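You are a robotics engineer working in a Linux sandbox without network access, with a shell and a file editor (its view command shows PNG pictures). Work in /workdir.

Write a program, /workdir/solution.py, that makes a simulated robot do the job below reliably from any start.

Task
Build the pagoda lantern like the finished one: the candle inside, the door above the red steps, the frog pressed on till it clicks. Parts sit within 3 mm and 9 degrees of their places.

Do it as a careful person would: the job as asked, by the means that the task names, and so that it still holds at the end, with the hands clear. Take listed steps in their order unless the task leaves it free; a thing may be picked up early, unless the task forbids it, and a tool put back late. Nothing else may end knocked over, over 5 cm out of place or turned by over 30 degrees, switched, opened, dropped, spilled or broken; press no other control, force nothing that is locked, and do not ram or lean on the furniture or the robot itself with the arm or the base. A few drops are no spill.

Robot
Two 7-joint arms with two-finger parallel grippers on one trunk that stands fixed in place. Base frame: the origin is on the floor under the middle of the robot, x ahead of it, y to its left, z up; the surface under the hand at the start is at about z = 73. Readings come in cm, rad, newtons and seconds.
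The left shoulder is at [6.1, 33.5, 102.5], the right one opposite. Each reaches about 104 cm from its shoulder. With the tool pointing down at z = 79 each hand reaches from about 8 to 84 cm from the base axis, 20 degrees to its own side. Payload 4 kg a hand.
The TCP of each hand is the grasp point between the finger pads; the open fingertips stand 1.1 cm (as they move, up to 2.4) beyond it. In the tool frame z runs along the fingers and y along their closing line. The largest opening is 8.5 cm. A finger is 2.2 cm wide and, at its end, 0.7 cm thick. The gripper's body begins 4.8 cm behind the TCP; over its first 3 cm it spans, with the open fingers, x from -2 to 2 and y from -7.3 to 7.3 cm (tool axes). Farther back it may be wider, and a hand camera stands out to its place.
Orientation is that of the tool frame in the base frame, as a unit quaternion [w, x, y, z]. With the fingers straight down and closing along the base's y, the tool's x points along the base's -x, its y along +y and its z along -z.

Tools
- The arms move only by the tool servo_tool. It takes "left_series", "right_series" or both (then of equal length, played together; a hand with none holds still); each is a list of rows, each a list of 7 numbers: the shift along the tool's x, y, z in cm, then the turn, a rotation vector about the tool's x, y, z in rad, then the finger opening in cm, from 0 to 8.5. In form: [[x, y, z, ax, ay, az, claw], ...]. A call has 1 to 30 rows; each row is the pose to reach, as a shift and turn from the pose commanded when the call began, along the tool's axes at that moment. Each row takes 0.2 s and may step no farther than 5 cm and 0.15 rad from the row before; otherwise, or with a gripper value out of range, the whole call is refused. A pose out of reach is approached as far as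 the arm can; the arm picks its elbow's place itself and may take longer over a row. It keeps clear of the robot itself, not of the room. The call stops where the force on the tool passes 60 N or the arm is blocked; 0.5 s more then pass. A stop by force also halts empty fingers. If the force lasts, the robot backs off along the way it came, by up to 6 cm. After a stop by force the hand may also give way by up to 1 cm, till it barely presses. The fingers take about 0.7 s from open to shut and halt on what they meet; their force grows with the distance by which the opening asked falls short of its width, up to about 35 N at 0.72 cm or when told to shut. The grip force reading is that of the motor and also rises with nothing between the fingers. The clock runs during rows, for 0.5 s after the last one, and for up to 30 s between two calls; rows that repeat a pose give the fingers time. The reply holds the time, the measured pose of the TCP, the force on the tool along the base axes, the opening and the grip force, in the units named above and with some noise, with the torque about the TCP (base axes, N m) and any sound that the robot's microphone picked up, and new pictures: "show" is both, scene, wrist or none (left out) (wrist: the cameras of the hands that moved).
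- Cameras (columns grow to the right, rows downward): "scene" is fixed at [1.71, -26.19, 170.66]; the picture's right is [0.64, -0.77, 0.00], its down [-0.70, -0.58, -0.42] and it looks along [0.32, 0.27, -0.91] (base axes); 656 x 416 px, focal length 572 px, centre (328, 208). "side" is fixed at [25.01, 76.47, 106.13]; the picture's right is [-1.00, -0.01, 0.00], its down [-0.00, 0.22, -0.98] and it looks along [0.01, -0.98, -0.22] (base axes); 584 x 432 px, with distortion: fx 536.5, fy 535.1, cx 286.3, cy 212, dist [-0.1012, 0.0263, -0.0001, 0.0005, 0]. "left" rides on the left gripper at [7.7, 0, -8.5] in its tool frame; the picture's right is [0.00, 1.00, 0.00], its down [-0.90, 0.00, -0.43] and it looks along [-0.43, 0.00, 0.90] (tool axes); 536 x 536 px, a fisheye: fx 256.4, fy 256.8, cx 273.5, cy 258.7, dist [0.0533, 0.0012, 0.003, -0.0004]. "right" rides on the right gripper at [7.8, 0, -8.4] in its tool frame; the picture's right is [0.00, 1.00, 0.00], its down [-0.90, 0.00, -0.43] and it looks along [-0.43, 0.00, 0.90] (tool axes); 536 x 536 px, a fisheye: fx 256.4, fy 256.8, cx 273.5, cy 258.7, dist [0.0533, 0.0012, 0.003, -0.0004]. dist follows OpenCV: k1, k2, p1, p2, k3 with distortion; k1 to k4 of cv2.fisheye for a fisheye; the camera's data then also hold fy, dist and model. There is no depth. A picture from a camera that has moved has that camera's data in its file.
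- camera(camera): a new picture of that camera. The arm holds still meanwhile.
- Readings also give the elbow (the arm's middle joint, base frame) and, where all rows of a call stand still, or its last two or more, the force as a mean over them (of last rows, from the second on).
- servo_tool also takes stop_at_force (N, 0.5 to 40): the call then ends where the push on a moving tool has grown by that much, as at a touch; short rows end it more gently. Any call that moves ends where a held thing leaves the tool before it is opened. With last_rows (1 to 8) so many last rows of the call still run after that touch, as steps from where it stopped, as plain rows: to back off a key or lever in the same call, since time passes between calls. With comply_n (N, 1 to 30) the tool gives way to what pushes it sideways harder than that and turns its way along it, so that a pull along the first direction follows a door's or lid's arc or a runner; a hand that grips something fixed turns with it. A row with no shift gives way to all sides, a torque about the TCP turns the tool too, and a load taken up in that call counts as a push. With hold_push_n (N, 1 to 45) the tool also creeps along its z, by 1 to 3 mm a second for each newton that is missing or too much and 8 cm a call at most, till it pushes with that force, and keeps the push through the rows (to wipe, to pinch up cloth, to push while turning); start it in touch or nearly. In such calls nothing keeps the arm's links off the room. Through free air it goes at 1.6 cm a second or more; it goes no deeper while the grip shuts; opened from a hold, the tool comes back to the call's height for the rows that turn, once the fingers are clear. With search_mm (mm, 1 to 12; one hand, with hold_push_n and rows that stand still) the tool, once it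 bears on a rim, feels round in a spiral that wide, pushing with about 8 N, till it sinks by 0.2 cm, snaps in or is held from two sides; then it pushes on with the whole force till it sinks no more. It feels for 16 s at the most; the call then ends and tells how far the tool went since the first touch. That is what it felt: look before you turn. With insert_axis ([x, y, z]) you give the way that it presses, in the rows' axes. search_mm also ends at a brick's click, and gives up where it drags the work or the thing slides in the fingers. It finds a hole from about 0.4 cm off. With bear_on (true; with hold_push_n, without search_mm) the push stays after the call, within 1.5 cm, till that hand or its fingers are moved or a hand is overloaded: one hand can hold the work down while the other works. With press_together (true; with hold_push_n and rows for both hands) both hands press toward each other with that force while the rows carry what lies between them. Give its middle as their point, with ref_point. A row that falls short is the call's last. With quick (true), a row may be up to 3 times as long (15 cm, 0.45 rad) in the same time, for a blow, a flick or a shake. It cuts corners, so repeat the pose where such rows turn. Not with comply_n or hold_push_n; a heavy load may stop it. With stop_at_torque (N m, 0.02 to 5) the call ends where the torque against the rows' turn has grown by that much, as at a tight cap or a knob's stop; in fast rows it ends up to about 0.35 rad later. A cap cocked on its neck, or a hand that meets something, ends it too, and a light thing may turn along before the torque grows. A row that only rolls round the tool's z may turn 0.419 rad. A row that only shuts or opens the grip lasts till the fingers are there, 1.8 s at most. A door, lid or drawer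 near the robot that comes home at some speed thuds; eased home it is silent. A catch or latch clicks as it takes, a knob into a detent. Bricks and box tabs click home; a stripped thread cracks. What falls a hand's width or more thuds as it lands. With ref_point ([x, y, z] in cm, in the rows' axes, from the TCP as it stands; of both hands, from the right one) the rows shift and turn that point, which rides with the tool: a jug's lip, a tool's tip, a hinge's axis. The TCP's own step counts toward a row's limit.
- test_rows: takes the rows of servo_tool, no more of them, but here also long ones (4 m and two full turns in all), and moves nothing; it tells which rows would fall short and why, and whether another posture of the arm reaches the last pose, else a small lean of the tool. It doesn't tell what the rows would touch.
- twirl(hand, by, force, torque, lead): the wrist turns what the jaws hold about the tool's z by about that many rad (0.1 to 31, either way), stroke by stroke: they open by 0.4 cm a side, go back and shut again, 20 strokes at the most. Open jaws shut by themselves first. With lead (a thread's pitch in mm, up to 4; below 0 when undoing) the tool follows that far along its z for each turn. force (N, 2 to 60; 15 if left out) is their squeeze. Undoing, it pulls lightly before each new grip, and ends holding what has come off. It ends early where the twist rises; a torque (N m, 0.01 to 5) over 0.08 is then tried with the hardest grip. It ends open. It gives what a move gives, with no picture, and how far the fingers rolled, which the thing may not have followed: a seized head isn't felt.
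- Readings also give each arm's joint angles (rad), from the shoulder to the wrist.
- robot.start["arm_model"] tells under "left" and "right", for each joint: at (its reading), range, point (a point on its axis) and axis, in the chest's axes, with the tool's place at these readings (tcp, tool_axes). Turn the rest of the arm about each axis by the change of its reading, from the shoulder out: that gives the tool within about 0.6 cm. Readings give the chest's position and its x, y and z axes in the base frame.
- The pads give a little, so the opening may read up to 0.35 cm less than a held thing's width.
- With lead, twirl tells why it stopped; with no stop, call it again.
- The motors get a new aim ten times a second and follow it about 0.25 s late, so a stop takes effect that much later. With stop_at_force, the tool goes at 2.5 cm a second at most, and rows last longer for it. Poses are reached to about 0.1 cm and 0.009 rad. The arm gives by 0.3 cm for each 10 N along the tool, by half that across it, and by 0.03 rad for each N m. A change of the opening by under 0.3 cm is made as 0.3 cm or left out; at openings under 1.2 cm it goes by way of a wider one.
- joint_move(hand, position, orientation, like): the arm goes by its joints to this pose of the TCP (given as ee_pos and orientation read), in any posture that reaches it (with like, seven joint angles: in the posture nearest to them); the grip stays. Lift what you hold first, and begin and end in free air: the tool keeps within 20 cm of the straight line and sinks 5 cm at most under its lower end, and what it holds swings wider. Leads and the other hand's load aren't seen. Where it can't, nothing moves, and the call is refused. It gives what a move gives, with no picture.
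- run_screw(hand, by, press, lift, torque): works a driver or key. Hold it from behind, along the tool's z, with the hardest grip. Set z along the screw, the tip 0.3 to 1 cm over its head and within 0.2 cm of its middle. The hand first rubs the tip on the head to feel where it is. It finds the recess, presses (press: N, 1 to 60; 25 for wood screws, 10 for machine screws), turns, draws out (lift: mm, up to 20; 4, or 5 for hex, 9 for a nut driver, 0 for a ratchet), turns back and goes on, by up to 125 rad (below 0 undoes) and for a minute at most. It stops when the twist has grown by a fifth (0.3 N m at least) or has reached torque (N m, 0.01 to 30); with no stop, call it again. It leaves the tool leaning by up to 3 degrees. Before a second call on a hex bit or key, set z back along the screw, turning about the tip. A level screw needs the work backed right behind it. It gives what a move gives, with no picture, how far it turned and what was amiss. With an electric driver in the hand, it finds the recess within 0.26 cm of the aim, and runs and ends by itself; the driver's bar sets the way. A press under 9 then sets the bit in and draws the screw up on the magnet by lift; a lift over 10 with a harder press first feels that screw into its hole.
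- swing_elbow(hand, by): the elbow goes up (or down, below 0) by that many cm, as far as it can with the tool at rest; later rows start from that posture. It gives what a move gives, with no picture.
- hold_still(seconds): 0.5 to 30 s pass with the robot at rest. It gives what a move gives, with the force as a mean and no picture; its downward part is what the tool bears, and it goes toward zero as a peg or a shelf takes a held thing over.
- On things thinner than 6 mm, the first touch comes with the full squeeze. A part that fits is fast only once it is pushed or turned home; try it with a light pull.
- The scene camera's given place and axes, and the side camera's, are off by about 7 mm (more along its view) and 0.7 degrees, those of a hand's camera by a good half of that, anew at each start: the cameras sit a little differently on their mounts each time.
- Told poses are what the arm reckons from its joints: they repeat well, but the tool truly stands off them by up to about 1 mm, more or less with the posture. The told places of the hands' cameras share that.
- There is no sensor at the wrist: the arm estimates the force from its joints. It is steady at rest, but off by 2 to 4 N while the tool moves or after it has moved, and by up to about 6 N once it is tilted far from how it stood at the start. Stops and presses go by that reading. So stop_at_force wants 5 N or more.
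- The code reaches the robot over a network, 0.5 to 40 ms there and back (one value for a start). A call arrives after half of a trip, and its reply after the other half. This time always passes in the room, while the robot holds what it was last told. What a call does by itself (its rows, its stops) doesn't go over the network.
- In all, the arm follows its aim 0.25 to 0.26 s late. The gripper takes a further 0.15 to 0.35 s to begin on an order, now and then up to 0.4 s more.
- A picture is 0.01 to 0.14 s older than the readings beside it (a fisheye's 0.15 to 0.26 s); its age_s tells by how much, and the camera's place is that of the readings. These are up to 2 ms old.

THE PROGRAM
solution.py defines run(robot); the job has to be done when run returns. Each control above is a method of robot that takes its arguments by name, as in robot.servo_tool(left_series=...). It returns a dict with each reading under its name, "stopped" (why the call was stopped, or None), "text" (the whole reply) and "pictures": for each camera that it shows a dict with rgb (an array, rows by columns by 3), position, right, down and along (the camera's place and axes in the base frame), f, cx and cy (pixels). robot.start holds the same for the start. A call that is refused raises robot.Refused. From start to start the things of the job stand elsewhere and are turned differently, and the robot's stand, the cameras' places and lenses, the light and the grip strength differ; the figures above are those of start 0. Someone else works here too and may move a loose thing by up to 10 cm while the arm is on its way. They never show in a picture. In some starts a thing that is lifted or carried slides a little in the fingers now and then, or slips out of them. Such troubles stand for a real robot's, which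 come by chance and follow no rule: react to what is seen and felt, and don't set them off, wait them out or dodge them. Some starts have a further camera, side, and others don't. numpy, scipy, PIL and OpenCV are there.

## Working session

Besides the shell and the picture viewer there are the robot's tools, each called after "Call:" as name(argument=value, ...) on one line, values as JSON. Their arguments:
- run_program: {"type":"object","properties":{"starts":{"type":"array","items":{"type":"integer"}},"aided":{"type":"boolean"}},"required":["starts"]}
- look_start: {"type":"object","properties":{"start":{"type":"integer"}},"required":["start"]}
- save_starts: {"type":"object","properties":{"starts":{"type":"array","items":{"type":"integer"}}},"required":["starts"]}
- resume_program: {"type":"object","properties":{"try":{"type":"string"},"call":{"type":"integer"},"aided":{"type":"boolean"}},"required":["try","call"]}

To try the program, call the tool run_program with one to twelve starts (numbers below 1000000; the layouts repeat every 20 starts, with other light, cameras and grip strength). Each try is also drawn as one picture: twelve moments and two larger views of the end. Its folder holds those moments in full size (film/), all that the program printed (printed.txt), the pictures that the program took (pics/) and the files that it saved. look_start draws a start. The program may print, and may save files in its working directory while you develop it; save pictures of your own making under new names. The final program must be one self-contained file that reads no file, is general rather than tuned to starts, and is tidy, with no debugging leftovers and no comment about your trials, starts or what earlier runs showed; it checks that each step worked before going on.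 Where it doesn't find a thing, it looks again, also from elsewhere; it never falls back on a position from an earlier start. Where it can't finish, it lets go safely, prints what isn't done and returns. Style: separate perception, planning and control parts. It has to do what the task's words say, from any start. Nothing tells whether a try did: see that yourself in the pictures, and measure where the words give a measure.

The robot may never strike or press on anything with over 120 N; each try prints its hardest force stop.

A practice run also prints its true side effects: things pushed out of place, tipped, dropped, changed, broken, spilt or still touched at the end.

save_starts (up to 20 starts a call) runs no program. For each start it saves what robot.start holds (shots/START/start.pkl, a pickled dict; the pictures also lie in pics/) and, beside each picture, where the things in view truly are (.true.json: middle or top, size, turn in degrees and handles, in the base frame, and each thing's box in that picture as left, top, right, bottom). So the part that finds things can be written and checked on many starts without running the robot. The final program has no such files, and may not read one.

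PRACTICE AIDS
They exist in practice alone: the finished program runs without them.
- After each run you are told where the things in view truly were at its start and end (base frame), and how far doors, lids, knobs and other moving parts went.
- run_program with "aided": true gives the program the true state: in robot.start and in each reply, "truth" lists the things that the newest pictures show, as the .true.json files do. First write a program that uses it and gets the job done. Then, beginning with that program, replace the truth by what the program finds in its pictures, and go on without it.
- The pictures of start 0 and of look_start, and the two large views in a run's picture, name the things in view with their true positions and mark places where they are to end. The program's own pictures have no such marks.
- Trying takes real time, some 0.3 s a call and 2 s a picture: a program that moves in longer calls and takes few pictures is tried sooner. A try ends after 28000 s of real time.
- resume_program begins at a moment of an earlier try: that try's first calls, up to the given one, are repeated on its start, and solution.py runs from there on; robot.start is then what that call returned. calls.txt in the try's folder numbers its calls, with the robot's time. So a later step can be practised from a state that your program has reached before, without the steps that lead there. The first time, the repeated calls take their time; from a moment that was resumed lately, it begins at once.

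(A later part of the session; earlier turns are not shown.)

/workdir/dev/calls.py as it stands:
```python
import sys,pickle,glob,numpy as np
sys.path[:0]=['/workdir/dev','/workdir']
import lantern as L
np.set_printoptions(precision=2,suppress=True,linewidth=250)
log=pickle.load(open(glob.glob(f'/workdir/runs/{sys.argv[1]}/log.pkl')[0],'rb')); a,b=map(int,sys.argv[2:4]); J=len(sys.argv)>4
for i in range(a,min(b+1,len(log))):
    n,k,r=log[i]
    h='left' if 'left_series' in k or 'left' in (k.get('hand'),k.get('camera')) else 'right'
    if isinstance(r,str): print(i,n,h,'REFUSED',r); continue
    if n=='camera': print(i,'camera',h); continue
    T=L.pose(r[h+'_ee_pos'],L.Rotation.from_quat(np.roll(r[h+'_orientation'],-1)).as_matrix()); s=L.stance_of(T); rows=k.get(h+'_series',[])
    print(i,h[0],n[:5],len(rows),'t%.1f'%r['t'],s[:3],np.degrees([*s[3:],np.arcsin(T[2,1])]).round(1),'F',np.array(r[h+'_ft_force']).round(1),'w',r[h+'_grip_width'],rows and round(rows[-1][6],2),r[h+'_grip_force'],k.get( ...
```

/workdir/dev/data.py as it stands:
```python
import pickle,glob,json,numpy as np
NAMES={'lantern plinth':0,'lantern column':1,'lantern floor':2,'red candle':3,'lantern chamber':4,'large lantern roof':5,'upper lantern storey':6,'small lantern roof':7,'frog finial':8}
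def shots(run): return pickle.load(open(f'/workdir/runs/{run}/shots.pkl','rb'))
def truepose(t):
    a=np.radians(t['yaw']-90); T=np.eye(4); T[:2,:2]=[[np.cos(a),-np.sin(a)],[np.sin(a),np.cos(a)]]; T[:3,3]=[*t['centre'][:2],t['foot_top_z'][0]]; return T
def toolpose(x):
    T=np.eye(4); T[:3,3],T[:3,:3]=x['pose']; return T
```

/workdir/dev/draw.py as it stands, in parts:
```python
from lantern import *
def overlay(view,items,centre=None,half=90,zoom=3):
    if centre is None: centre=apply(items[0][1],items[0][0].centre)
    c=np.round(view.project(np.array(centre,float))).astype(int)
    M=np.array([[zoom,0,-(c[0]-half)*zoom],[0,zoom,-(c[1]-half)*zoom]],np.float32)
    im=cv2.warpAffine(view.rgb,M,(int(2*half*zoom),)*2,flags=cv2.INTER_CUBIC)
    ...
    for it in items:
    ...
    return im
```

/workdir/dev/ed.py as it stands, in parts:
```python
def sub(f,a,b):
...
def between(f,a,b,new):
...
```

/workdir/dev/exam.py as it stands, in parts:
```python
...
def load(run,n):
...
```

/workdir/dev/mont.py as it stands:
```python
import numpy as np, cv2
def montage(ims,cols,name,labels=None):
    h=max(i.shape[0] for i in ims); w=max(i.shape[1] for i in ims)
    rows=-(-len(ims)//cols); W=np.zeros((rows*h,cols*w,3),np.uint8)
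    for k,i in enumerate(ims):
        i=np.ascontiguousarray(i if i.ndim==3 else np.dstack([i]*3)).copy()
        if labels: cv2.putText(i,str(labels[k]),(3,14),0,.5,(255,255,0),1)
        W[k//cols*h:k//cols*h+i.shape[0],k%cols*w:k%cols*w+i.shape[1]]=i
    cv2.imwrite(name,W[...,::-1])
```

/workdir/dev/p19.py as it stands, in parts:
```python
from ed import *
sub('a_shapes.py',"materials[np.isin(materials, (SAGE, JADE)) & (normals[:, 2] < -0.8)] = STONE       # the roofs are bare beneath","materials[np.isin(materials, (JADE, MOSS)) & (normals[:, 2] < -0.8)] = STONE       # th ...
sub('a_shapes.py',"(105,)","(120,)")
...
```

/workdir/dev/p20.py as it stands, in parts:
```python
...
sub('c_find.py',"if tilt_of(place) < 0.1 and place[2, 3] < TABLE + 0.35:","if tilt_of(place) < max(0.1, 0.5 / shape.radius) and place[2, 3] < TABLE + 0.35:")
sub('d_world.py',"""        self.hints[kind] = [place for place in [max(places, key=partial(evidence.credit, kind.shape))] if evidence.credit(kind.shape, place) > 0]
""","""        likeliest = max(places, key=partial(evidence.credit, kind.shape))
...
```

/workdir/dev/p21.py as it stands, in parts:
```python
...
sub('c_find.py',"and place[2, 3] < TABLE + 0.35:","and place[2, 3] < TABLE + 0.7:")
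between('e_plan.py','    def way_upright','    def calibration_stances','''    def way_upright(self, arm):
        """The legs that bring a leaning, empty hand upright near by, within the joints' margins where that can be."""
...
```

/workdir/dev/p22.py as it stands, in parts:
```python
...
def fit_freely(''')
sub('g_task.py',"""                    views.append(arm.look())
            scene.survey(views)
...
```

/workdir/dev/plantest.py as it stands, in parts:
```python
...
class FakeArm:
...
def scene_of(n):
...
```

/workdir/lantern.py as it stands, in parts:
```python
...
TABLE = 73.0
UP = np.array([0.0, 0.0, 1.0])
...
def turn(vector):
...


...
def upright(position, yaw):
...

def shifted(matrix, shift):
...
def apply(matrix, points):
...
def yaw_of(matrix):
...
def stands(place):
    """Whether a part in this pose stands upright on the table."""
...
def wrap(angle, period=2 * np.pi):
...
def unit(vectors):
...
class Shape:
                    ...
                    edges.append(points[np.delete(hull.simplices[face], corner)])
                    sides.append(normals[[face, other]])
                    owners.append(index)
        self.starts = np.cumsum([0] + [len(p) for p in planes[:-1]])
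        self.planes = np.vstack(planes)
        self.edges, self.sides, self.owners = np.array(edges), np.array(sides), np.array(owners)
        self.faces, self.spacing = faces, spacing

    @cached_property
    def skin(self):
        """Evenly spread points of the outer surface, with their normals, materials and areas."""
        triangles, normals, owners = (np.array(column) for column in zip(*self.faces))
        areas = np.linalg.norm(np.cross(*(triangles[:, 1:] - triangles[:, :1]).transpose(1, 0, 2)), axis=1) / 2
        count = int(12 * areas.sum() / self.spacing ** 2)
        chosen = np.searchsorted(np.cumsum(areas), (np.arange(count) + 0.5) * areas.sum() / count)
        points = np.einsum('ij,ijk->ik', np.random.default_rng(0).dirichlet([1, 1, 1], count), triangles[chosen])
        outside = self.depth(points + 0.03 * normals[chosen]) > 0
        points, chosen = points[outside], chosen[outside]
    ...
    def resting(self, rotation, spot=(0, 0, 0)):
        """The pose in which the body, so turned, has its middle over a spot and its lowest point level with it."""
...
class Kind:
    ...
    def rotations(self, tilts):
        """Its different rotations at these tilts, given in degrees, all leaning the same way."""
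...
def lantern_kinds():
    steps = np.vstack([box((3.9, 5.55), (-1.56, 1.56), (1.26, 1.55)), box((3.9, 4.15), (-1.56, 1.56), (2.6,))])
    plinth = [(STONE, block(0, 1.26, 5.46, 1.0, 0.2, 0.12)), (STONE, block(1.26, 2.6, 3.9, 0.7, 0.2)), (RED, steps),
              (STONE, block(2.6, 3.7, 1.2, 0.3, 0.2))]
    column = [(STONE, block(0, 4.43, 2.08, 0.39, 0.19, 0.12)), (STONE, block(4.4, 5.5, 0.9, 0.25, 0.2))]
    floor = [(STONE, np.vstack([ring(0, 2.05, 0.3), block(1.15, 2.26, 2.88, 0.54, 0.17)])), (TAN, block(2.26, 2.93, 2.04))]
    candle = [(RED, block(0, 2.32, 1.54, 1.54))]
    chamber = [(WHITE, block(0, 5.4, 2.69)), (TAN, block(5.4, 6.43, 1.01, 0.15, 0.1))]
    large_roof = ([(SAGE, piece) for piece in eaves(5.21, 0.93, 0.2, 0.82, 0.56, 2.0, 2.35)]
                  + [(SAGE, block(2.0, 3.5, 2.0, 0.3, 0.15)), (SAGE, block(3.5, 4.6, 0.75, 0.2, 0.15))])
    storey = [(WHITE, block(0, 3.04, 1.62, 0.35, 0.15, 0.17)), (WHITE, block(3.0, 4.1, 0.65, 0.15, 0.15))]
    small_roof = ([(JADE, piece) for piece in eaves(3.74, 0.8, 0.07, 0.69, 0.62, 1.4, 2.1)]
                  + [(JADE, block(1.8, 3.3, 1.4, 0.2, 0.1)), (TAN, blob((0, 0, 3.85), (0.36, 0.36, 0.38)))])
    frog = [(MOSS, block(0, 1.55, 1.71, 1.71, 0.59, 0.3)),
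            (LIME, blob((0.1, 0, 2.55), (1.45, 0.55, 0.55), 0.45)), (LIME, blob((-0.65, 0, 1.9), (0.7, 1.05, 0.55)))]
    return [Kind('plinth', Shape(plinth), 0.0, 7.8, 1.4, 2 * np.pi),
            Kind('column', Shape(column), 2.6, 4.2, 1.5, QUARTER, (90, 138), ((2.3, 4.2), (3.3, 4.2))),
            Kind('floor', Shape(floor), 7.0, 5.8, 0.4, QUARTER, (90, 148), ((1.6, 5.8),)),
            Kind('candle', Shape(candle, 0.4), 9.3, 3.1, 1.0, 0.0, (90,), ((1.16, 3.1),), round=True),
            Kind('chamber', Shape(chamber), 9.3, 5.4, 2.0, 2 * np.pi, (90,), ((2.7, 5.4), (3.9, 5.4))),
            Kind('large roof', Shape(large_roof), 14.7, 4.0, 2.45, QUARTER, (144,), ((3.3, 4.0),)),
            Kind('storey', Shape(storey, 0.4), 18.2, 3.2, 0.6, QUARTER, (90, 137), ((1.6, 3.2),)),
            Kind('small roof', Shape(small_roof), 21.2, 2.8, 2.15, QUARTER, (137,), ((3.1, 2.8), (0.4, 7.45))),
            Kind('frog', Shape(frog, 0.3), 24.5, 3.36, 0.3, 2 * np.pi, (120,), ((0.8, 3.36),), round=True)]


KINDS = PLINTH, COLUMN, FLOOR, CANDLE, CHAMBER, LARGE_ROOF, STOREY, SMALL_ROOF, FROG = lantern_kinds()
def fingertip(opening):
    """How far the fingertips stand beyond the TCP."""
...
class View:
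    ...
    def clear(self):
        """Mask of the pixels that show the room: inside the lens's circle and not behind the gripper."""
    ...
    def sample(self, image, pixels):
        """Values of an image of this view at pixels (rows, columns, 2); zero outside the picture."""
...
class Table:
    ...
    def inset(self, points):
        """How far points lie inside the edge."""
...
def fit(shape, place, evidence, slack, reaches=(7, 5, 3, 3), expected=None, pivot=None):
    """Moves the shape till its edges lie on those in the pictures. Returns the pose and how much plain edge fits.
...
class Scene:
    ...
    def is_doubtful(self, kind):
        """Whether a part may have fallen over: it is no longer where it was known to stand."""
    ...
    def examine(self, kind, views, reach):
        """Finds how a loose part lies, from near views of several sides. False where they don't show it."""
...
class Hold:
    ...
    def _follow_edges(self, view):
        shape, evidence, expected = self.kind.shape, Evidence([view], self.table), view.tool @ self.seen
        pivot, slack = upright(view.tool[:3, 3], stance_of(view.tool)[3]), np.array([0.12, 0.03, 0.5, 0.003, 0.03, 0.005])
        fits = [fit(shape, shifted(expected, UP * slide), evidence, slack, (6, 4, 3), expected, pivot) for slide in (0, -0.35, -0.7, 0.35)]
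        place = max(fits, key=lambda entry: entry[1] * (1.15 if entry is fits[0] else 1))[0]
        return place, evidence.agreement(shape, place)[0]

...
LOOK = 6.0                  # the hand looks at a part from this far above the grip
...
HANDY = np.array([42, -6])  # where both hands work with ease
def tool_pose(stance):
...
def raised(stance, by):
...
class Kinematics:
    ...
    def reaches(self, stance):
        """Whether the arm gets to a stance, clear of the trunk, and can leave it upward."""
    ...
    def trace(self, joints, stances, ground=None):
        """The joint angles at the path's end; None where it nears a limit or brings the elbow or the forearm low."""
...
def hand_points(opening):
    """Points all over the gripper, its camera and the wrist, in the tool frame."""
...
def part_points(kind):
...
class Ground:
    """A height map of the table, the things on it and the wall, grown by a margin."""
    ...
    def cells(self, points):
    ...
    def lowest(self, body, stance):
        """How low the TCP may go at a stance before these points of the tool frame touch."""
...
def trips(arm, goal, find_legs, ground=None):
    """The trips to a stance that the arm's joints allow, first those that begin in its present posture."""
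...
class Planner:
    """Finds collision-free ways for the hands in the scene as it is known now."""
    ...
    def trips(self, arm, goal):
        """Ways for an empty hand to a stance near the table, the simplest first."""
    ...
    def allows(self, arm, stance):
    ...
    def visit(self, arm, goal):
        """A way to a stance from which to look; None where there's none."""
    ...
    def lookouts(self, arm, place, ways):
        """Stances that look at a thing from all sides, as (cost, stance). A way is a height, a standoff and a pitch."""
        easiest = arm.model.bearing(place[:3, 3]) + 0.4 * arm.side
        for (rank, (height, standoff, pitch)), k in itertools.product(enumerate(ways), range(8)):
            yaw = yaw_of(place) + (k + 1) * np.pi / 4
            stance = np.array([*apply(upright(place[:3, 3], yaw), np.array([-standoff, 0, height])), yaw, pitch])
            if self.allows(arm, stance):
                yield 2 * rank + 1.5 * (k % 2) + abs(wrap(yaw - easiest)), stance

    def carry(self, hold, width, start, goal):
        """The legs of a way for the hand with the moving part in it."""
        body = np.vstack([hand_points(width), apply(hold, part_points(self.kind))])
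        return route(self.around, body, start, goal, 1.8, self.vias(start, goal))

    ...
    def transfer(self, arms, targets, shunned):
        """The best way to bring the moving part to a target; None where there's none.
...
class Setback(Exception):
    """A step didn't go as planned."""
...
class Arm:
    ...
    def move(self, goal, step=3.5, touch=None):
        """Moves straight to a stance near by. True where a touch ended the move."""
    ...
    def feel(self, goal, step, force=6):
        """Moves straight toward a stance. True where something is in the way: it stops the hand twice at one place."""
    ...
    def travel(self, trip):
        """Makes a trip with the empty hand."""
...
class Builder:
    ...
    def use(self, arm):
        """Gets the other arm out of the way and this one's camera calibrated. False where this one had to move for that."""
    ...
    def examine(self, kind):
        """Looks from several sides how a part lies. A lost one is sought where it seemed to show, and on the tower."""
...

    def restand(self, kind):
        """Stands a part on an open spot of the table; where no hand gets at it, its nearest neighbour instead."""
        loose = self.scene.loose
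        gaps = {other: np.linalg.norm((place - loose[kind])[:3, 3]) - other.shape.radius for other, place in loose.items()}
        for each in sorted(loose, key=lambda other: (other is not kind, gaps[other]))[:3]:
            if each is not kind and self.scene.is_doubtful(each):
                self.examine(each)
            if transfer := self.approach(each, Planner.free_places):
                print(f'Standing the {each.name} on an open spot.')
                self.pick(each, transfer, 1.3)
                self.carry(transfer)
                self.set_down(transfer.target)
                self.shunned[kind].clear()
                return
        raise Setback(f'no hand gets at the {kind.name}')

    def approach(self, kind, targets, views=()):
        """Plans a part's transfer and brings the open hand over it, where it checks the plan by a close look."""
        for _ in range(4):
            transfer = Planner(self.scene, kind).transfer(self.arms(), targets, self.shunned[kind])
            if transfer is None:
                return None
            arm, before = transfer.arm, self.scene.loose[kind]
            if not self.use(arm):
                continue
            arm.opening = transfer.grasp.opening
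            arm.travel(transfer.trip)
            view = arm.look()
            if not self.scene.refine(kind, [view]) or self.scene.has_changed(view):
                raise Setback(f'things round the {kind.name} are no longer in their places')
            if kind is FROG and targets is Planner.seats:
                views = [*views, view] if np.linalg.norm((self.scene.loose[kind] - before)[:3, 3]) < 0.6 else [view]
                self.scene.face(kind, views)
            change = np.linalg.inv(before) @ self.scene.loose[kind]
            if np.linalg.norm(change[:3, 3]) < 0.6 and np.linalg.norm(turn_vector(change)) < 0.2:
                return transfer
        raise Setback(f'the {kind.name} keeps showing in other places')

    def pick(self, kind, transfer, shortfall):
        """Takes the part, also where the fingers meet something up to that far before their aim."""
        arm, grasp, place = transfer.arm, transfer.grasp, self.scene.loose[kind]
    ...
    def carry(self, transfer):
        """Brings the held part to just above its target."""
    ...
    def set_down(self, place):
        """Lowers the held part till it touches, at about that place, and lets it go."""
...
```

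```bash
cd /workdir && sed -n '/^25[0-9]/,/^29[0-9]/p' runs/023_start240/log.txt | head -24; python dev/calls.py 023_start240 264 272; sed -n '/^215/,/^26[0-9]/p' runs/023_start245/log.txt | head; sed -n '/^186/,/^215/p' runs/023_start245/log.txt; python dev/calls.py 023_start245 215 220;  sed -n '/^130/,/^23[0-9]/p' runs/023_start250/log.txt; python dev/exam.py 023_start242:332 023_start246:239 023_start250:328 023_start240:084
```

```text
252   slid True [-0.02  0.01 -0.62] [ 0.   0.1 -0. ]
252   tower True [ 48.29 -18.04] 69.1 err [-0.01 -0.04  0.  ] 0 tilt 0
253   push 5 True gap 0.00 [-0.9  2.7 -3.5] 
254   push 6 True gap -0.01 [-1.2  1.8 -3.1] 
257   tower True [ 48.3  -18.05] 69.1 err [ 0.   -0.05  0.  ] 0 tilt 0
257   top True err [ 0.   -0.05  0.  ] 0 tilt 0
257 The large roof is in place.
257 plan storey ('right', '', array([-36.,   0.]), array([15., -0.]), 5.0, 0) 
259   refine storey True err [0.1  0.02 0.  ] -1 tilt 0
268   hold moved [ 0.05  0.09 -0.  ] [-0.  -0.   0.1] bias [ 0.   -0.05 -0.05]
271   slid True [-0.    0.1  -0.06] [0.6 0.  0. ]
271   tower True [ 48.34 -18.03] 69.0 err [ 0.04 -0.03  0.  ] 0 tilt 0
273   push 6 True gap 2.87 [-0.4  0.7 -0.7] 
274   push 7 True gap 2.86 [-1.2  0.5 -1.4] 
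276   slid True [-0.    0.26 -0.22] [1.5 0.  0. ]
276   tower True [ 48.33 -18.06] 69.1 err [ 0.03 -0.06  0.  ] 0 tilt 0
277 Setback: the right arm falls short of its aim
280   push 5 True gap -16.63 [-0.8 -0.4 -2.3] 
281   push 6 True gap -16.68 [-1.7  0.4 -2.8] 
291 survey 3 built 6 missing [] tipped []
264 r servo 5 t427.9 [26.52 15.42 75.88] [-35.5   0.1  -0.1] F [-0.2  1.   1.9] w 5.15 5.0 0.2 6   
265 r servo 2 t428.9 [26.62 15.34 75.89] [-35.5   0.1  -0.1] F [-0.1  2.6  0.8] w 5.15 5.0 0.0    
266 r servo 2 t429.8 [26.56 15.45 75.98] [-35.5   0.1  -0.1] F [0.5 1.5 0.7] w 5.15 5.0 0.0    
267 r servo 1 t431.1 [26.56 15.43 75.97] [-35.5   0.1   0.3] F [-0.2  1.6 -0.3] w 3.2 2.4 20.4    
268 camera right
269 r servo 20 t435.8 [ 41.1 -13.6  94.5] [-20.9  -0.1   0. ] F [-1.4  1.  -2.4] w 3.23 2.4 20.4    
270 r servo 7 t437.8 [ 48.4  -18.02  98.21] [-20.9  -0.2   0. ] F [-4.2 -0.1 -1.9] w 3.23 2.4 20.8    
271 camera right
272 r servo 2 t438.9 [ 48.48 -18.08  97.77] [-20.9  -0.6  -0.1] F [-2.1  0.3 -1.2] w 3.23 2.4 20.4    
215   refine chamber True cerr [0.01 0.08 0.05] tilt 89 true 89 z 76.4
215 Standing the chamber on an open spot.
219 Setback: the fingers did not close on the chamber as they should
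229 survey 3 built 4 missing [] tipped []
242 EXAMINE chamber 4 True cerr [ 0.06  0.04 -0.07] tilt 88 true 89 z 76.4
242 plan chamber ('right', 'reform', array([-178.,   40.]), array([-60., -80.]), 7.2, 9) 
244   joint_move [ 0.07  0.41 -0.85  1.3   0.31  1.56 -1.5 ] [ 0.26  0.37 -0.59  1.03  0.21  1.79 -1.39]
247   refine chamber True cerr [ 0.08  0.06 -0.06] tilt 89 true 89 z 76.4
247 Standing the chamber on an open spot.
258   push 5 True gap -8.89 [ 1.9 -2.2 -2.2] 
186 Setback: dropped
197 survey 3 built 4 missing [] tipped []
210 EXAMINE chamber 4 True cerr [0.05 0.01 0.03] tilt 89 true 89 z 76.4
210 plan chamber ('right', 'reform', array([  2., -40.]), array([-60.,  89.]), 7.2, 0) 
212   joint_move [ 0.07  0.41 -0.85  1.3   0.31  1.56  1.64] [ 0.22  0.38 -0.67  1.03  0.24  1.8   1.72]
215   refine chamber True cerr [0.01 0.08 0.05] tilt 89 true 89 z 76.4
215 camera right
216 r servo 2 t366.2 [51.8  -9.19 82.46] [  2.8 -39.9   0.1] F [-0.5 -0.1 -0.8] w 7.24 7.2 0.0    
217 camera right
218 r servo 5 t369.2 [51.88 -9.21 77.4 ] [  2.8 -39.9   0.1] F [-0.4 -0.7 -0.1] w 7.24 7.2 0.3 6   
219 r servo 1 t370.3 [51.88 -9.14 77.5 ] [  2.8 -40.   -0. ] F [0.4 0.  1.7] w 6.36 4.6 23.6    
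220 r servo 1 t371.4 [51.88 -9.15 77.37] [  2.8 -39.9  -0. ] F [1.2 0.6 0.7] w 7.59 7.56 0.1    
130 Setback: dropped
141 survey 3 built 4 missing [] tipped []
155 EXAMINE chamber 4 True cerr [0.54 0.57 0.2 ] tilt 120 true 149 z 76.2
155 plan chamber ('right', '', array([227., -30.]), array([60., 90.]), 7.2, 31) 
158   refine chamber True cerr [0.53 0.56 0.21] tilt 120 true 149 z 76.2
158 Standing the chamber on an open spot.
166   push 5 True gap -7.99 [ 0.  -1.7  2. ] 
167   push 6 True gap -7.99 [ 0.3 -1.8  2.7] 
178 survey 3 built 4 missing [] tipped []
190 EXAMINE chamber 4 True cerr [ 0.02  0.04 -0.04] tilt 89 true 90 z 75.7
190 plan chamber ('right', '', array([-72., -40.]), array([ 0., 90.]), 7.2, 0) 
192   refine chamber True cerr [ 0.03  0.03 -0.05] tilt 89 true 90 z 75.7
192 Standing the chamber on an open spot.
201   push 5 True gap -8.92 [ 0.4 -1.4  3. ] 
202   push 6 True gap -8.91 [ 0.3 -1.3  1.9] 
213 survey 3 built 4 missing [] tipped []
225 EXAMINE chamber 4 True err [ 0.05  0.09 -0.  ] 180 tilt 0
228   refine chamber True err [ 0.01  0.09 -0.  ] 179 tilt 0
228   face chamber True err [ 0.01  0.09 -0.  ] -1 tilt 0
228 plan chamber ('right', '', array([-252.,    0.]), array([41.,  0.]), 7.2, 0) 
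233   refine chamber True err [ 0.03  0.02 -0.  ] 0 tilt 0
023_start242:332 frog True [-0.09 -0.46  0.23] 22 0 [64.1, -9.7, 74.6] 1.5
023_start246:239 storey True [ 0.14 -0.08 -0.05] 89 90 [48.2, -2.0, 74.6] 3.6
023_start250:328 storey True [ 0.07  0.06 -0.05] 91 90 [71.3, 19.0, 74.6] 3.7
023_start240:084 floor False [-0.62 -6.42 -0.03] 0 0 [30.7, 7.8, 74.5] 4.9
```

View /workdir/pics/m.png

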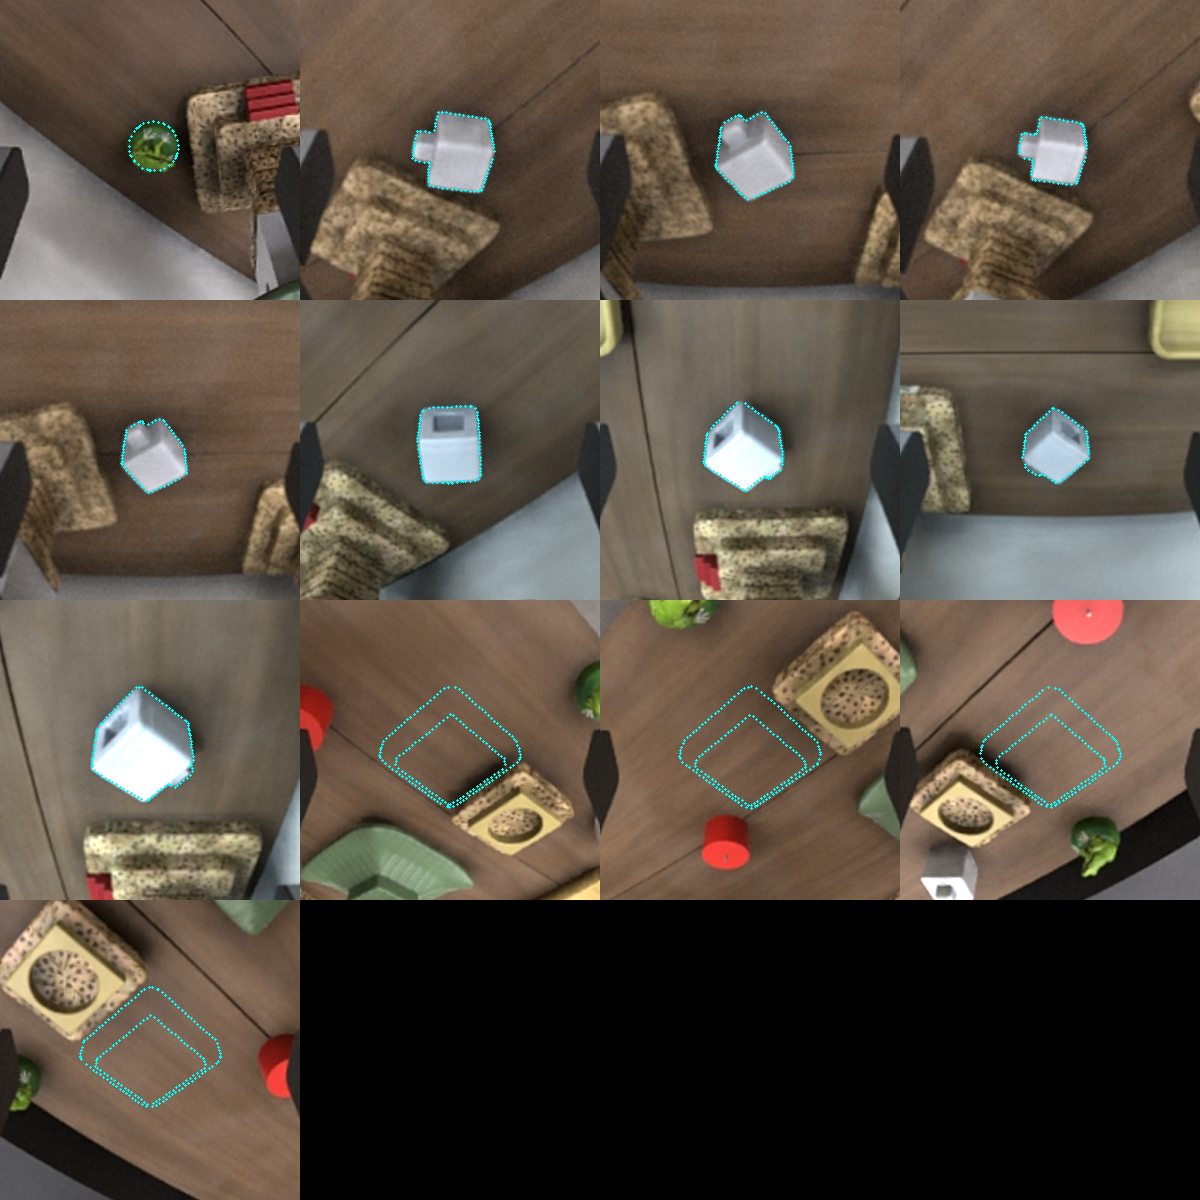

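```bash
cd /workdir && cat > dev/stuck.py <<'E'
import sys,pickle,glob,time; sys.path[:0]=['/workdir','/workdir/dev']
import lantern as L, numpy as np, exam, rec
from plantest import FakeArm
def case(a):
    run,n=a.split(':'); sc,k,vs,s=exam.load(run,int(n)); sc.examine(k,vs,s['reach'])
    st=pickle.load(open(f'/workdir/runs/{run}/log.pkl','rb'))[0][2]
    return sc,k,[FakeArm(h,st) for h in ('right','left')]
if __name__=='__main__':
    sc,k,arms=case('023_start242:332'); p=L.Planner(sc); m=L.apply(sc.loose[k],k.shape.centre); place=L.upright([*m[:2],73],0)
    print(sc.table,sc.tower[:3,3],m)
    for arm in arms:
        for way in (*L.FROM_ASIDE,(16,10,0),(22,10,0),(28,6,0),(18,3,-0.4)):
            print(arm.name,way,[(int(np.degrees(s[3])),bool(p.visit(arm,s))) for c,s in p.lookouts(arm,place,[way])])
E
python dev/stuck.py
```

```text
Table(low=array([ 25.5, -29.8]), high=array([69.2, 68.2])) [58.6 -3.6 73. ] [ 64.  -10.2  74.8]
right (10.5, 6, 0) []
right (10.5, 0, -0.4) []
right (14, 8, 0) [(45, True)]
right (16, 10, 0) [(45, True)]
right (22, 10, 0) [(45, True)]
right (28, 6, 0) [(45, True), (315, True), (360, True)]
right (18, 3, -0.4) []
left (10.5, 6, 0) []
left (10.5, 0, -0.4) []
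left (14, 8, 0) []
left (16, 10, 0) []
left (22, 10, 0) []
left (28, 6, 0) []
left (18, 3, -0.4) []
```

```bash
cd /workdir && cat > /tmp/q.py <<'E'
import sys,glob,pickle; sys.path[:0]=['/workdir','/workdir/dev']
import numpy as np
for f in sorted(glob.glob('/workdir/runs/*/log.pkl')):
    log=pickle.load(open(f,'rb')); last=log[0][2]; tg=None
    for i,(n,a,r) in enumerate(log):
        if n=='camera' or isinstance(r,str): continue
        h='left' if 'left_series' in a else 'right'
        if n=='servo_tool' and len(a[h+'_series'])==1 and r[h+'_grip_force']>8: tg=(r['t'],np.array(r[h+'_ee_pos']),r[h+'_grip_width'],r[h+'_grip_force'])
        if 'left the tool' in (r.get('stopped') or '') and tg:
            print(f.split('/')[-2],i,r['stopped'][11:17],len(a[h+'_series']),'dt %.1f'%(r['t']-tg[0]),'moved',(np.array(r[h+'_ee_pos'])-tg[1]).round(1),tg[2],tg[3])
E
python /tmp/q.py; du -sh runs; df -h . | tail -1
```

```text
011_start48 105 row 9  18 dt 2.6 moved [ -5.1 -10.4   7.3] 3.99 38.2
011_start48 191 row 8  15 dt 2.5 moved [ 1.6 -0.8 13.9] 3.19 38.5
011_start48 206 row 5  16 dt 1.8 moved [ 0.  -0.1  9.5] 3.19 38.6
012_start53 95 row 8  20 dt 2.2 moved [11.   2.7  3.7] 5.41 44.6
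012_start53 155 row 4  18 dt 1.4 moved [-0.  -0.   7.9] 3.2 44.2
012_start55 51 row 6  20 dt 1.9 moved [ 5.  -6.6  4.1] 5.75 34.6
012_start58 170 row 5  20 dt 1.5 moved [1.  0.2 7.2] 3.39 29.6
012_start62 52 row 5  15 dt 1.4 moved [4.7 1.3 2.6] 5.77 29.5
015_start56 104 row 20 20 dt 4.5 moved [ 28.9 -21.9  10.1] 5.81 27.2
015_start56 135 row 8  20 dt 2.3 moved [-4.8 -7.9  6.4] 5.81 27.1
021_start208 280 row 10 20 dt 2.4 moved [11.1 -9.7  3.2] 3.2 35.1
022_start239 132 row 9  20 dt 2.6 moved [  0.1 -13.1   3.8] 4.02 27.8
023_start240 64 row 4  9 dt 1.6 moved [ 2.  -2.3  3.8] 5.79 17.8
023_start250 453 row 5  10 dt 1.5 moved [-2.9 -3.4  1.8] 3.35 28.5
023_start250 558 row 4  10 dt 1.4 moved [-0.1  3.6  1.9] 3.4 28.3
023_start254 178 row 8  12 dt 2.3 moved [9.4 6.5 6. ] 5.36 24.6
023_start258 42 row 6  8 dt 1.8 moved [-0.8 -2.   4.2] 4.2 31.9
6.1G	runs
/dev/vda        252G  7.7G   74G  10% /
```

```bash
cd /workdir/dev && cat > p23.py <<'E'
from ed import *
sub('a_shapes.py',"2 * np.pi, (90,), ((2.7, 5.4), (3.9, 5.4))","2 * np.pi, (90, 149), ((2.7, 5.4), (3.9, 5.4))")
sub('d_world.py',"""        fits = [fit(shape, shifted(expected, UP * slide), evidence, slack, (6, 4, 3), expected, pivot) for slide in (0, -0.35, -0.7, 0.35)]
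""","""        slides = 0.35 * np.array([0, 1, -1, -2, -3, -4, -5, -6])
        fits = [fit(shape, shifted(expected, UP * slide), evidence, slack, (6, 4, 3), expected, pivot) for slide in slides]
""")
between('e_plan.py',"        for (rank, (height, standoff, pitch)), k in","    def carry(",'''        for (rank, (height, standoff, pitch)), k in itertools.product(enumerate(ways), range(8)):
            yaw = yaw_of(place) + (k + 1) * np.pi / 4
            for aside in (0, -3, 3, -6, 6):
                stance = np.array([*apply(upright(place[:3, 3], yaw), np.array([-standoff, aside, height])), yaw, pitch])
                if self.allows(arm, stance):
                    yield 2 * rank + 1.5 * (k % 2) + 1.5 * abs(aside) + abs(wrap(yaw - easiest)), stance
                    break

''')
sub('e_plan.py',"""    @cached_property
    def free_spots(self):""",'''    def free_places_as_it_lies(self, grasp):
        """Poses on open spots that leave the moving part tilted as it is, as (cost, pose)."""
        place = self.scene.loose[self.kind]
        return [(cost, self.kind.shape.resting(turn(UP * yaw) @ place[:3, :3], spot))
                for cost, spot in self.free_spots for yaw in np.arange(6) * np.pi / 3]

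    @cached_property
    def free_spots(self):''')
open('/workdir/src/e_plan.py','a').write('''
    def outlets(self, points):
        """The directions in which a push brings a part, given by its points, well into the open, as (cost, direction)."""
        def crowding(spot):
            towers = sum(max(0, 17 - np.linalg.norm((spot - place[:3, 3])[:2])) for place in (self.scene.tower, self.scene.sample))
            return towers + max(0, 9 - self.scene.table.inset(spot)) + 0.3 * np.linalg.norm(spot[:2] - HANDY)

        for heading in np.arange(16) * np.pi / 8:
            ahead = turn(UP * heading)[:, 0]
            blocked = [np.mean(self.near.heights[self.near.cells(points + far * ahead)] > points[:, 2] + 0.3) for far in range(PUSH + 1)]
            change = crowding(points.mean(0) + PUSH * ahead) - crowding(points.mean(0))
            if change < -1 and max(blocked) < blocked[0] + 0.03 and blocked[-1] < 0.03:
                yield change, ahead

    def push(self, arms):
        """An arm, its way, and the two stances between which its shut fingertips push the moving part into the open."""
        points, body = apply(self.scene.loose[self.kind], part_points(self.kind)), hand_points(0)
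        middle, ground, options = points.mean(0), Ground(self.scene, None, 0.25), []
        leans = itertools.product(np.arange(12) * np.pi / 6, (0, -0.35, 0.35, -0.7, 0.7))
        for (cost, ahead), (yaw, pitch), gap in itertools.product(self.outlets(points), leans, (1.5, 3)):
            tips = tool_pose([0, 0, 0, yaw, pitch])[:3, 2] * fingertip(0)
            behind = middle - tips - ahead * (((middle - points) @ ahead).max() + gap)
            way = np.array([[*(behind + far * ahead)[:2], 0, yaw, pitch] for far in np.linspace(0, gap + PUSH - 1, 6)])
            way[:, 2] = max(ground.lowest(body, way[0]), *(self.near.lowest(body, stance) for stance in way)) + 0.4
            if way[0, 2] + tips[2] < max(middle[2], TABLE + 1.3):
                options += [(cost + arm_cost + 4 * abs(pitch) + gap, arm, way[[0, -1]]) for arm_cost, arm in arms
                            if arm.model.reaches(way[0]) and arm.model.reaches(way[-1])]
        for _, arm, (start, goal) in sorted(options, key=lambda option: option[0])[:80]:
            for trip in self.trips(arm, raised(start, LOOK)):
                if arm.model.trace(trip.joints, [raised(start, LOOK), start, goal, raised(goal, LOOK)], self.wide) is not None:
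                    return arm, trip, start, goal
        return None
''')
sub('e_plan.py',"HANDY = ","PUSH = 6                    # a part that can't be taken is pushed this far at a time\nHANDY = ")
between('g_task.py',"    def restand(self, kind):","    def approach(",'''    def restand(self, kind):
        """Stands a part on an open spot of the table. Where no hand can, gets it into the open or its neighbours away."""
        if self.move_aside(kind, Planner.free_places) or self.move_aside(kind, Planner.free_places_as_it_lies) or self.push(kind):
            self.shunned[kind].clear()
            return
        loose = self.scene.loose
        gaps = {other: np.linalg.norm((place - loose[kind])[:3, 3]) - other.shape.radius for other, place in loose.items()}
        for other in sorted(gaps, key=gaps.get):
            if other is not kind and gaps[other] < kind.shape.radius + 4:
                if self.scene.is_doubtful(other):
                    self.examine(other)
                if self.move_aside(other, Planner.free_places):
                    return
        raise Setback(f'no hand gets at the {kind.name}')

    def move_aside(self, kind, targets):
        """Takes a part to an open spot of the table. False where there's no way to."""
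        if transfer := self.approach(kind, targets):
            print(f'Moving the {kind.name} to an open spot.')
            self.pick(kind, transfer, 1.3)
            self.carry(transfer)
            self.set_down(transfer.target)
        return bool(transfer)

    def push(self, kind):
        """Pushes a part gently toward the open with the shut fingertips. False where there's no way to."""
        while way := Planner(self.scene, kind).push(self.arms()):
            arm, trip, start, goal = way
            if self.use(arm):
                print(f'Pushing the {kind.name} into the open.')
                self.scene.trusted.pop(kind, None)
                arm.opening = 0
                arm.travel(trip)
                if not arm.feel(start, 1.5):
                    arm.feel(goal, 0.5)
                    arm.move(arm.stance() + unit(start - goal), 0.5)
                return True
        return False

''')
E
python p23.py && cd .. && ./build.sh && cat > dev/stucktest.py <<'E'
import sys,pickle,time; sys.path[:0]=['/workdir','/workdir/dev']
import lantern as L, numpy as np
from plantest import FakeArm, scene_of
def solve(sc,k,arms):
    A=[(0,arms[0]),(5,arms[1])]; steps=''
    for _ in range(5):
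        p=L.Planner(sc,k)
        if L.stands(sc.loose[k]) and p.transfer(A,L.Planner.seats,[]): return steps+'S'
        if p.transfer(A,L.Planner.free_places,[]): return steps+'U'
        if t:=p.transfer(A,L.Planner.free_places_as_it_lies,[]): sc.loose[k]=t.target; steps+='m'; continue
        if w:=p.push(A):
            d=L.unit(w[3]-w[2])[:3]*L.PUSH; P=L.shifted(sc.loose[k],d); sc.loose[k]=P; steps+='p'; continue
        return steps+'X'
    return steps+'L'
if __name__=='__main__':
  if ':' in sys.argv[1]:
    from stuck import case
    for a in sys.argv[1:]:
        sc,k,arms=case(a); t=time.time(); print(a,solve(sc,k,arms),round(time.time()-t))
  else:
    seed=int(sys.argv[1]); rng=np.random.default_rng(seed); t0=time.time(); out=[]
    while time.time()-t0<float(sys.argv[2]):
        n=rng.integers(20); st=pickle.load(open(f'/workdir/shots/{n}/start.pkl','rb')); sc=scene_of(n); arms=[FakeArm(h,st) for h in('right','left')]
        i=rng.integers(1,9); k=L.KINDS[i]; src=sc.loose[k][:3,3]
        for j in range(1,i): del sc.loose[L.KINDS[j]]
        sc.built=i; G=L.Ground(sc,k,0.0)
        for _ in range(200):
            spot=src+(sc.tower[:3,3]-src)*rng.uniform(0.1,1)+[*rng.normal(0,4,2),0]; spot[2]=73
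            tilt=rng.choice([0,*k.lying]); P=k.shape.resting(L.turn(L.UP*rng.uniform(0,7))@k.rotations([tilt])[0],spot); pts=L.apply(P,L.part_points(k))
            if (G.heights[G.cells(pts)]<=73).all() and sc.table.inset(spot)>2: break
        else: continue
        sc.loose[k]=P; r=solve(sc,k,arms); out.append(r)
        if r not in 'SU': print(n,k.name,tilt,spot.round(1),'tower %.1f'%np.linalg.norm(spot-sc.tower[:3,3]),'sample %.1f'%np.linalg.norm(spot-sc.sample[:3,3]),r,flush=True)
    from collections import Counter; print(Counter(out))
E
export OMP_NUM_THREADS=1 OPENBLAS_NUM_THREADS=1; python dev/stucktest.py 023_start242:332 023_start246:239 023_start250:328; (python dev/stucktest.py 1 400 > /tmp/a.txt & python dev/stucktest.py 2 400 > /tmp/b.txt; wait; cat /tmp/a.txt /tmp/b.txt)
```

```text
023_start242:332 X 1
023_start246:239 X 1
023_start250:328 mU 1
9 storey 137 [53.2 -9.8 73. ] tower 9.5 sample 22.2 pU
10 small roof 137 [ 62.5 -18.   73. ] tower 10.4 sample 27.0 mU
15 storey 90 [ 50.  -14.6  73. ] tower 9.2 sample 24.3 mU
4 small roof 137 [47.1 -9.  73. ] tower 11.0 sample 26.1 mU
11 small roof 137 [ 61.4 -18.1  73. ] tower 15.3 sample 35.7 mU
12 large roof 144 [52.3 13.6 73. ] tower 14.3 sample 17.5 pppX
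19 floor 148 [46.6 -4.6 73. ] tower 13.4 sample 16.0 mU
12 small roof 137 [ 55.  -12.6  73. ] tower 12.3 sample 36.9 mU
12 candle 90 [53.1  8.2 73. ] tower 8.9 sample 20.1 mU
10 storey 137 [ 55.4 -12.7  73. ] tower 9.0 sample 26.2 mU
17 storey 137 [42.5 -1.5 73. ] tower 10.4 sample 24.3 pU
19 large roof 144 [38.2 -0.5 73. ] tower 22.4 sample 20.9 pX
17 small roof 137 [ 49.1 -22.1  73. ] tower 17.5 sample 36.7 mU
16 storey 90 [59.1 -4.3 73. ] tower 11.6 sample 17.7 mU
2 frog 120 [65.8 -6.9 73. ] tower 8.0 sample 24.1 X
16 large roof 144 [56.5  3.9 73. ] tower 18.4 sample 16.4 ppX
13 large roof 144 [53.5 -2.9 73. ] tower 23.7 sample 15.0 pppX
4 floor 148 [50.2  5.8 73. ] tower 10.8 sample 14.0 mU
10 frog 120 [53. -8. 73.] tower 9.9 sample 24.8 mU
12 storey 90 [52.1  7.  73. ] tower 7.7 sample 21.6 X
2 frog 0 [65.9 -6.5 73. ] tower 8.0 sample 23.7 X
18 small roof 137 [ 64.6 -32.1  73. ] tower 15.3 sample 39.3 mU
2 frog 0 [ 65.  -12.9  73. ] tower 11.4 sample 30.0 X
0 large roof 144 [45.2 -1.  73. ] tower 17.2 sample 12.9 ppX
3 small roof 137 [ 41.9 -20.6  73. ] tower 11.7 sample 38.6 mU
12 large roof 144 [56.2 11.3 73. ] tower 12.7 sample 15.6 pX
18 storey 90 [ 48.3 -17.   73. ] tower 10.6 sample 30.9 mU
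17 frog 120 [ 63.8 -13.3  73. ] tower 14.1 sample 25.3 X
0 frog 120 [37.  -6.1 73. ] tower 16.4 sample 22.2 mU
5 small roof 137 [57.1 -3.1 73. ] tower 9.2 sample 25.2 X
19 frog 120 [45.9 -9.4 73. ] tower 11.0 sample 20.2 mU
11 small roof 137 [ 59.9 -14.1  73. ] tower 11.1 sample 32.1 mU
18 storey 137 [61.3 -9.7 73. ] tower 8.6 sample 17.9 X
15 storey 137 [ 50.4 -10.4  73. ] tower 10.5 sample 21.3 pU
8 frog 120 [57.1  8.1 73. ] tower 9.0 sample 18.0 pU
2 floor 148 [43.3 -7.6 73. ] tower 15.8 sample 31.4 mU
18 frog 120 [ 49.9 -21.6  73. ] tower 9.7 sample 33.7 mU
10 storey 137 [52.2 -1.7 73. ] tower 12.3 sample 22.3 mU
3 large roof 144 [44.5  8.9 73. ] tower 17.9 sample 18.5 X
8 storey 90 [40.6 17.5 73. ] tower 28.0 sample 32.1 X
10 frog 120 [54.4 -9.5 73. ] tower 8.7 sample 24.7 mU
7 frog 120 [ 51.5 -14.   73. ] tower 10.8 sample 30.6 mmU
16 floor 90 [63.3 -0.6 73. ] tower 10.6 sample 12.1 mU
6 frog 120 [ 38.7 -11.2  73. ] tower 13.1 sample 30.0 mU
19 large roof 144 [41.1  4.2 73. ] tower 23.7 sample 16.8 pU
13 storey 90 [ 59.5 -13.6  73. ] tower 11.4 sample 17.6 mU
5 storey 137 [42.6  5.3 73. ] tower 12.2 sample 22.5 mU
13 small roof 137 [ 52.1 -32.5  73. ] tower 16.2 sample 37.9 mU
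9 column 90 [ 67.5 -24.5  73. ] tower 11.0 sample 31.5 mU
3 candle 90 [ 61.6 -22.8  73. ] tower 23.8 sample 34.8 mU
0 candle 90 [ 40.3 -17.3  73. ] tower 8.0 sample 26.0 pU
17 small roof 137 [ 53.8 -17.1  73. ] tower 12.3 sample 30.4 pmU
10 small roof 137 [ 67.9 -18.8  73. ] tower 12.2 sample 26.2 mU
5 large roof 144 [42.7 13.4 73. ] tower 14.3 sample 17.3 mU
14 column 138 [46.6 -7.4 73. ] tower 12.0 sample 29.2 pU
1 large roof 144 [53.1  2.4 73. ] tower 12.2 sample 17.4 pU
9 large roof 144 [48.2  4.3 73. ] tower 24.0 sample 19.7 ppX
1 candle 90 [ 52.3 -14.8  73. ] tower 15.9 sample 30.9 pU
15 large roof 144 [48.7 -1.4 73. ] tower 18.2 sample 19.3 pX
6 large roof 144 [36.5  7.6 73. ] tower 24.0 sample 21.6 pU
5 storey 90 [40.3  3.3 73. ] tower 14.7 sample 25.5 pU
4 chamber 90 [ 60.9 -14.3  73. ] tower 12.0 sample 26.3 mU
18 frog 120 [ 50.5 -24.6  73. ] tower 10.7 sample 36.0 mU
17 storey 137 [40.2 -1.7 73. ] tower 12.7 sample 26.4 mmmmmL
7 column 138 [ 69.8 -12.8  73. ] tower 16.2 sample 24.9 X
Counter({'U': 182, 'S': 149, 'mU': 33, 'pU': 11, 'X': 10, 'pX': 3, 'ppX': 3, 'pppX': 2, 'mmU': 1, 'pmU': 1, 'mmmmmL': 1})
12 small roof 137 [ 43.6 -11.5  73. ] tower 13.8 sample 41.3 mU
13 storey 90 [ 62.9 -14.   73. ] tower 9.8 sample 16.7 pmU
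10 large roof 144 [55.6 16.  73. ] tower 24.8 sample 19.3 ppppX
0 frog 120 [ 42.4 -23.3  73. ] tower 8.0 sample 29.6 mU
6 storey 137 [ 40.3 -13.8  73. ] tower 11.8 sample 31.1 mU
13 storey 137 [ 57.1 -12.3  73. ] tower 14.0 sample 17.8 mU
10 large roof 144 [58.  8. 73.] tower 16.5 sample 14.8 pppX
18 small roof 137 [ 68.  -29.3  73. ] tower 14.5 sample 36.3 mU
6 storey 137 [45.2 -3.5 73. ] tower 10.1 sample 19.9 mU
2 column 138 [51.  12.7 73. ] tower 17.9 sample 12.5 mU
16 floor 90 [65.9 -0.2 73. ] tower 9.6 sample 9.9 X
5 frog 120 [40.1  5.9 73. ] tower 14.7 sample 23.9 mU
12 frog 120 [47. 12. 73.] tower 13.7 sample 23.0 mU
15 large roof 144 [53.  -1.7 73. ] tower 15.9 sample 15.1 pppX
3 large roof 144 [52.9  4.  73. ] tower 16.7 sample 12.6 pppX
15 column 90 [ 57.  -27.1  73. ] tower 10.9 sample 31.1 pU
11 large roof 144 [55.8  9.8 73. ] tower 13.2 sample 14.0 X
11 large roof 144 [48.   4.5 73. ] tower 12.6 sample 23.3 pU
2 floor 148 [47.9  0.7 73. ] tower 11.4 sample 22.0 pU
17 frog 120 [ 65.5 -20.3  73. ] tower 20.2 sample 32.4 pX
17 large roof 144 [47.3  8.9 73. ] tower 14.7 sample 15.7 pX
12 large roof 144 [46.5 10.1 73. ] tower 12.2 sample 24.3 pU
15 frog 120 [ 51.8 -18.8  73. ] tower 7.6 sample 26.2 ppU
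2 frog 120 [ 58.5 -13.3  73. ] tower 9.8 sample 30.6 ppU
18 small roof 137 [ 67.4 -24.7  73. ] tower 10.9 sample 31.7 X
5 large roof 144 [45.8 14.5 73. ] tower 12.6 sample 14.1 pU
6 small roof 137 [ 49.4 -25.7  73. ] tower 14.9 sample 38.6 mU
6 small roof 137 [ 45.2 -18.   73. ] tower 9.6 sample 32.5 mU
1 large roof 144 [49.8  5.6 73. ] tower 16.7 sample 19.0 pU
10 storey 90 [ 51.9 -11.2  73. ] tower 11.5 sample 27.6 mU
19 floor 148 [29.3 -3.7 73. ] tower 28.4 sample 30.3 X
1 storey 137 [48.7  0.5 73. ] tower 15.6 sample 22.3 mU
0 chamber 149 [ 49.6 -27.7  73. ] tower 9.8 sample 30.8 mU
11 frog 120 [49.1  2.8 73. ] tower 10.7 sample 23.4 mU
14 small roof 137 [ 62.7 -18.5  73. ] tower 18.4 sample 35.5 mU
15 frog 120 [ 50.2 -12.3  73. ] tower 9.7 sample 22.6 pU
6 frog 120 [41. -5. 73.] tower 12.4 sample 23.8 mU
1 storey 90 [49.8  0.8 73. ] tower 14.6 sample 21.1 mU
1 large roof 144 [45.6  9.1 73. ] tower 22.1 sample 22.2 ppX
17 frog 0 [ 59.8 -10.   73. ] tower 9.0 sample 22.2 X
4 small roof 137 [ 52.9 -13.7  73. ] tower 11.2 sample 27.5 mU
5 frog 120 [51.6 -2.  73. ] tower 8.5 sample 24.8 pmU
9 large roof 144 [54.9  2.7 73. ] tower 20.0 sample 13.5 pppX
4 large roof 144 [45.4 13.9 73. ] tower 20.2 sample 17.4 pppX
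3 candle 90 [ 46.3 -17.   73. ] tower 9.0 sample 33.3 pU
9 storey 90 [63.3 -8.  73. ] tower 9.6 sample 15.6 X
7 column 138 [69.7 -7.5 73. ] tower 14.0 sample 19.6 mU
7 storey 90 [57.8  8.5 73. ] tower 12.8 sample 10.5 X
7 storey 137 [59.  26.1 73. ] tower 30.5 sample 16.6 mU
0 large roof 144 [42.4 -1.2 73. ] tower 17.8 sample 15.6 pX
5 large roof 144 [46.  16.5 73. ] tower 13.9 sample 13.0 pppX
8 storey 137 [48.5 16.7 73. ] tower 21.0 sample 24.2 pU
16 small roof 137 [ 64.6 -18.9  73. ] tower 11.2 sample 27.1 pU
4 small roof 137 [ 58.2 -15.5  73. ] tower 12.5 sample 27.8 mU
18 small roof 137 [ 59.8 -29.1  73. ] tower 11.1 sample 37.0 mU
2 small roof 137 [48.4 -7.3 73. ] tower 10.8 sample 28.2 mU
3 small roof 137 [ 52.7 -14.3  73. ] tower 11.7 sample 28.1 mU
16 large roof 144 [60.9  4.7 73. ] tower 16.3 sample 12.1 ppppX
18 candle 90 [ 63.7 -11.1  73. ] tower 8.4 sample 18.5 pU
8 frog 120 [59.1 11.3 73. ] tower 10.0 sample 14.8 mU
10 small roof 137 [ 61.9 -19.1  73. ] tower 11.4 sample 28.2 pU
Counter({'U': 196, 'S': 159, 'mU': 26, 'pU': 12, 'X': 7, 'pppX': 6, 'pX': 3, 'pmU': 2, 'ppppX': 2, 'ppU': 2, 'ppX': 1})
```

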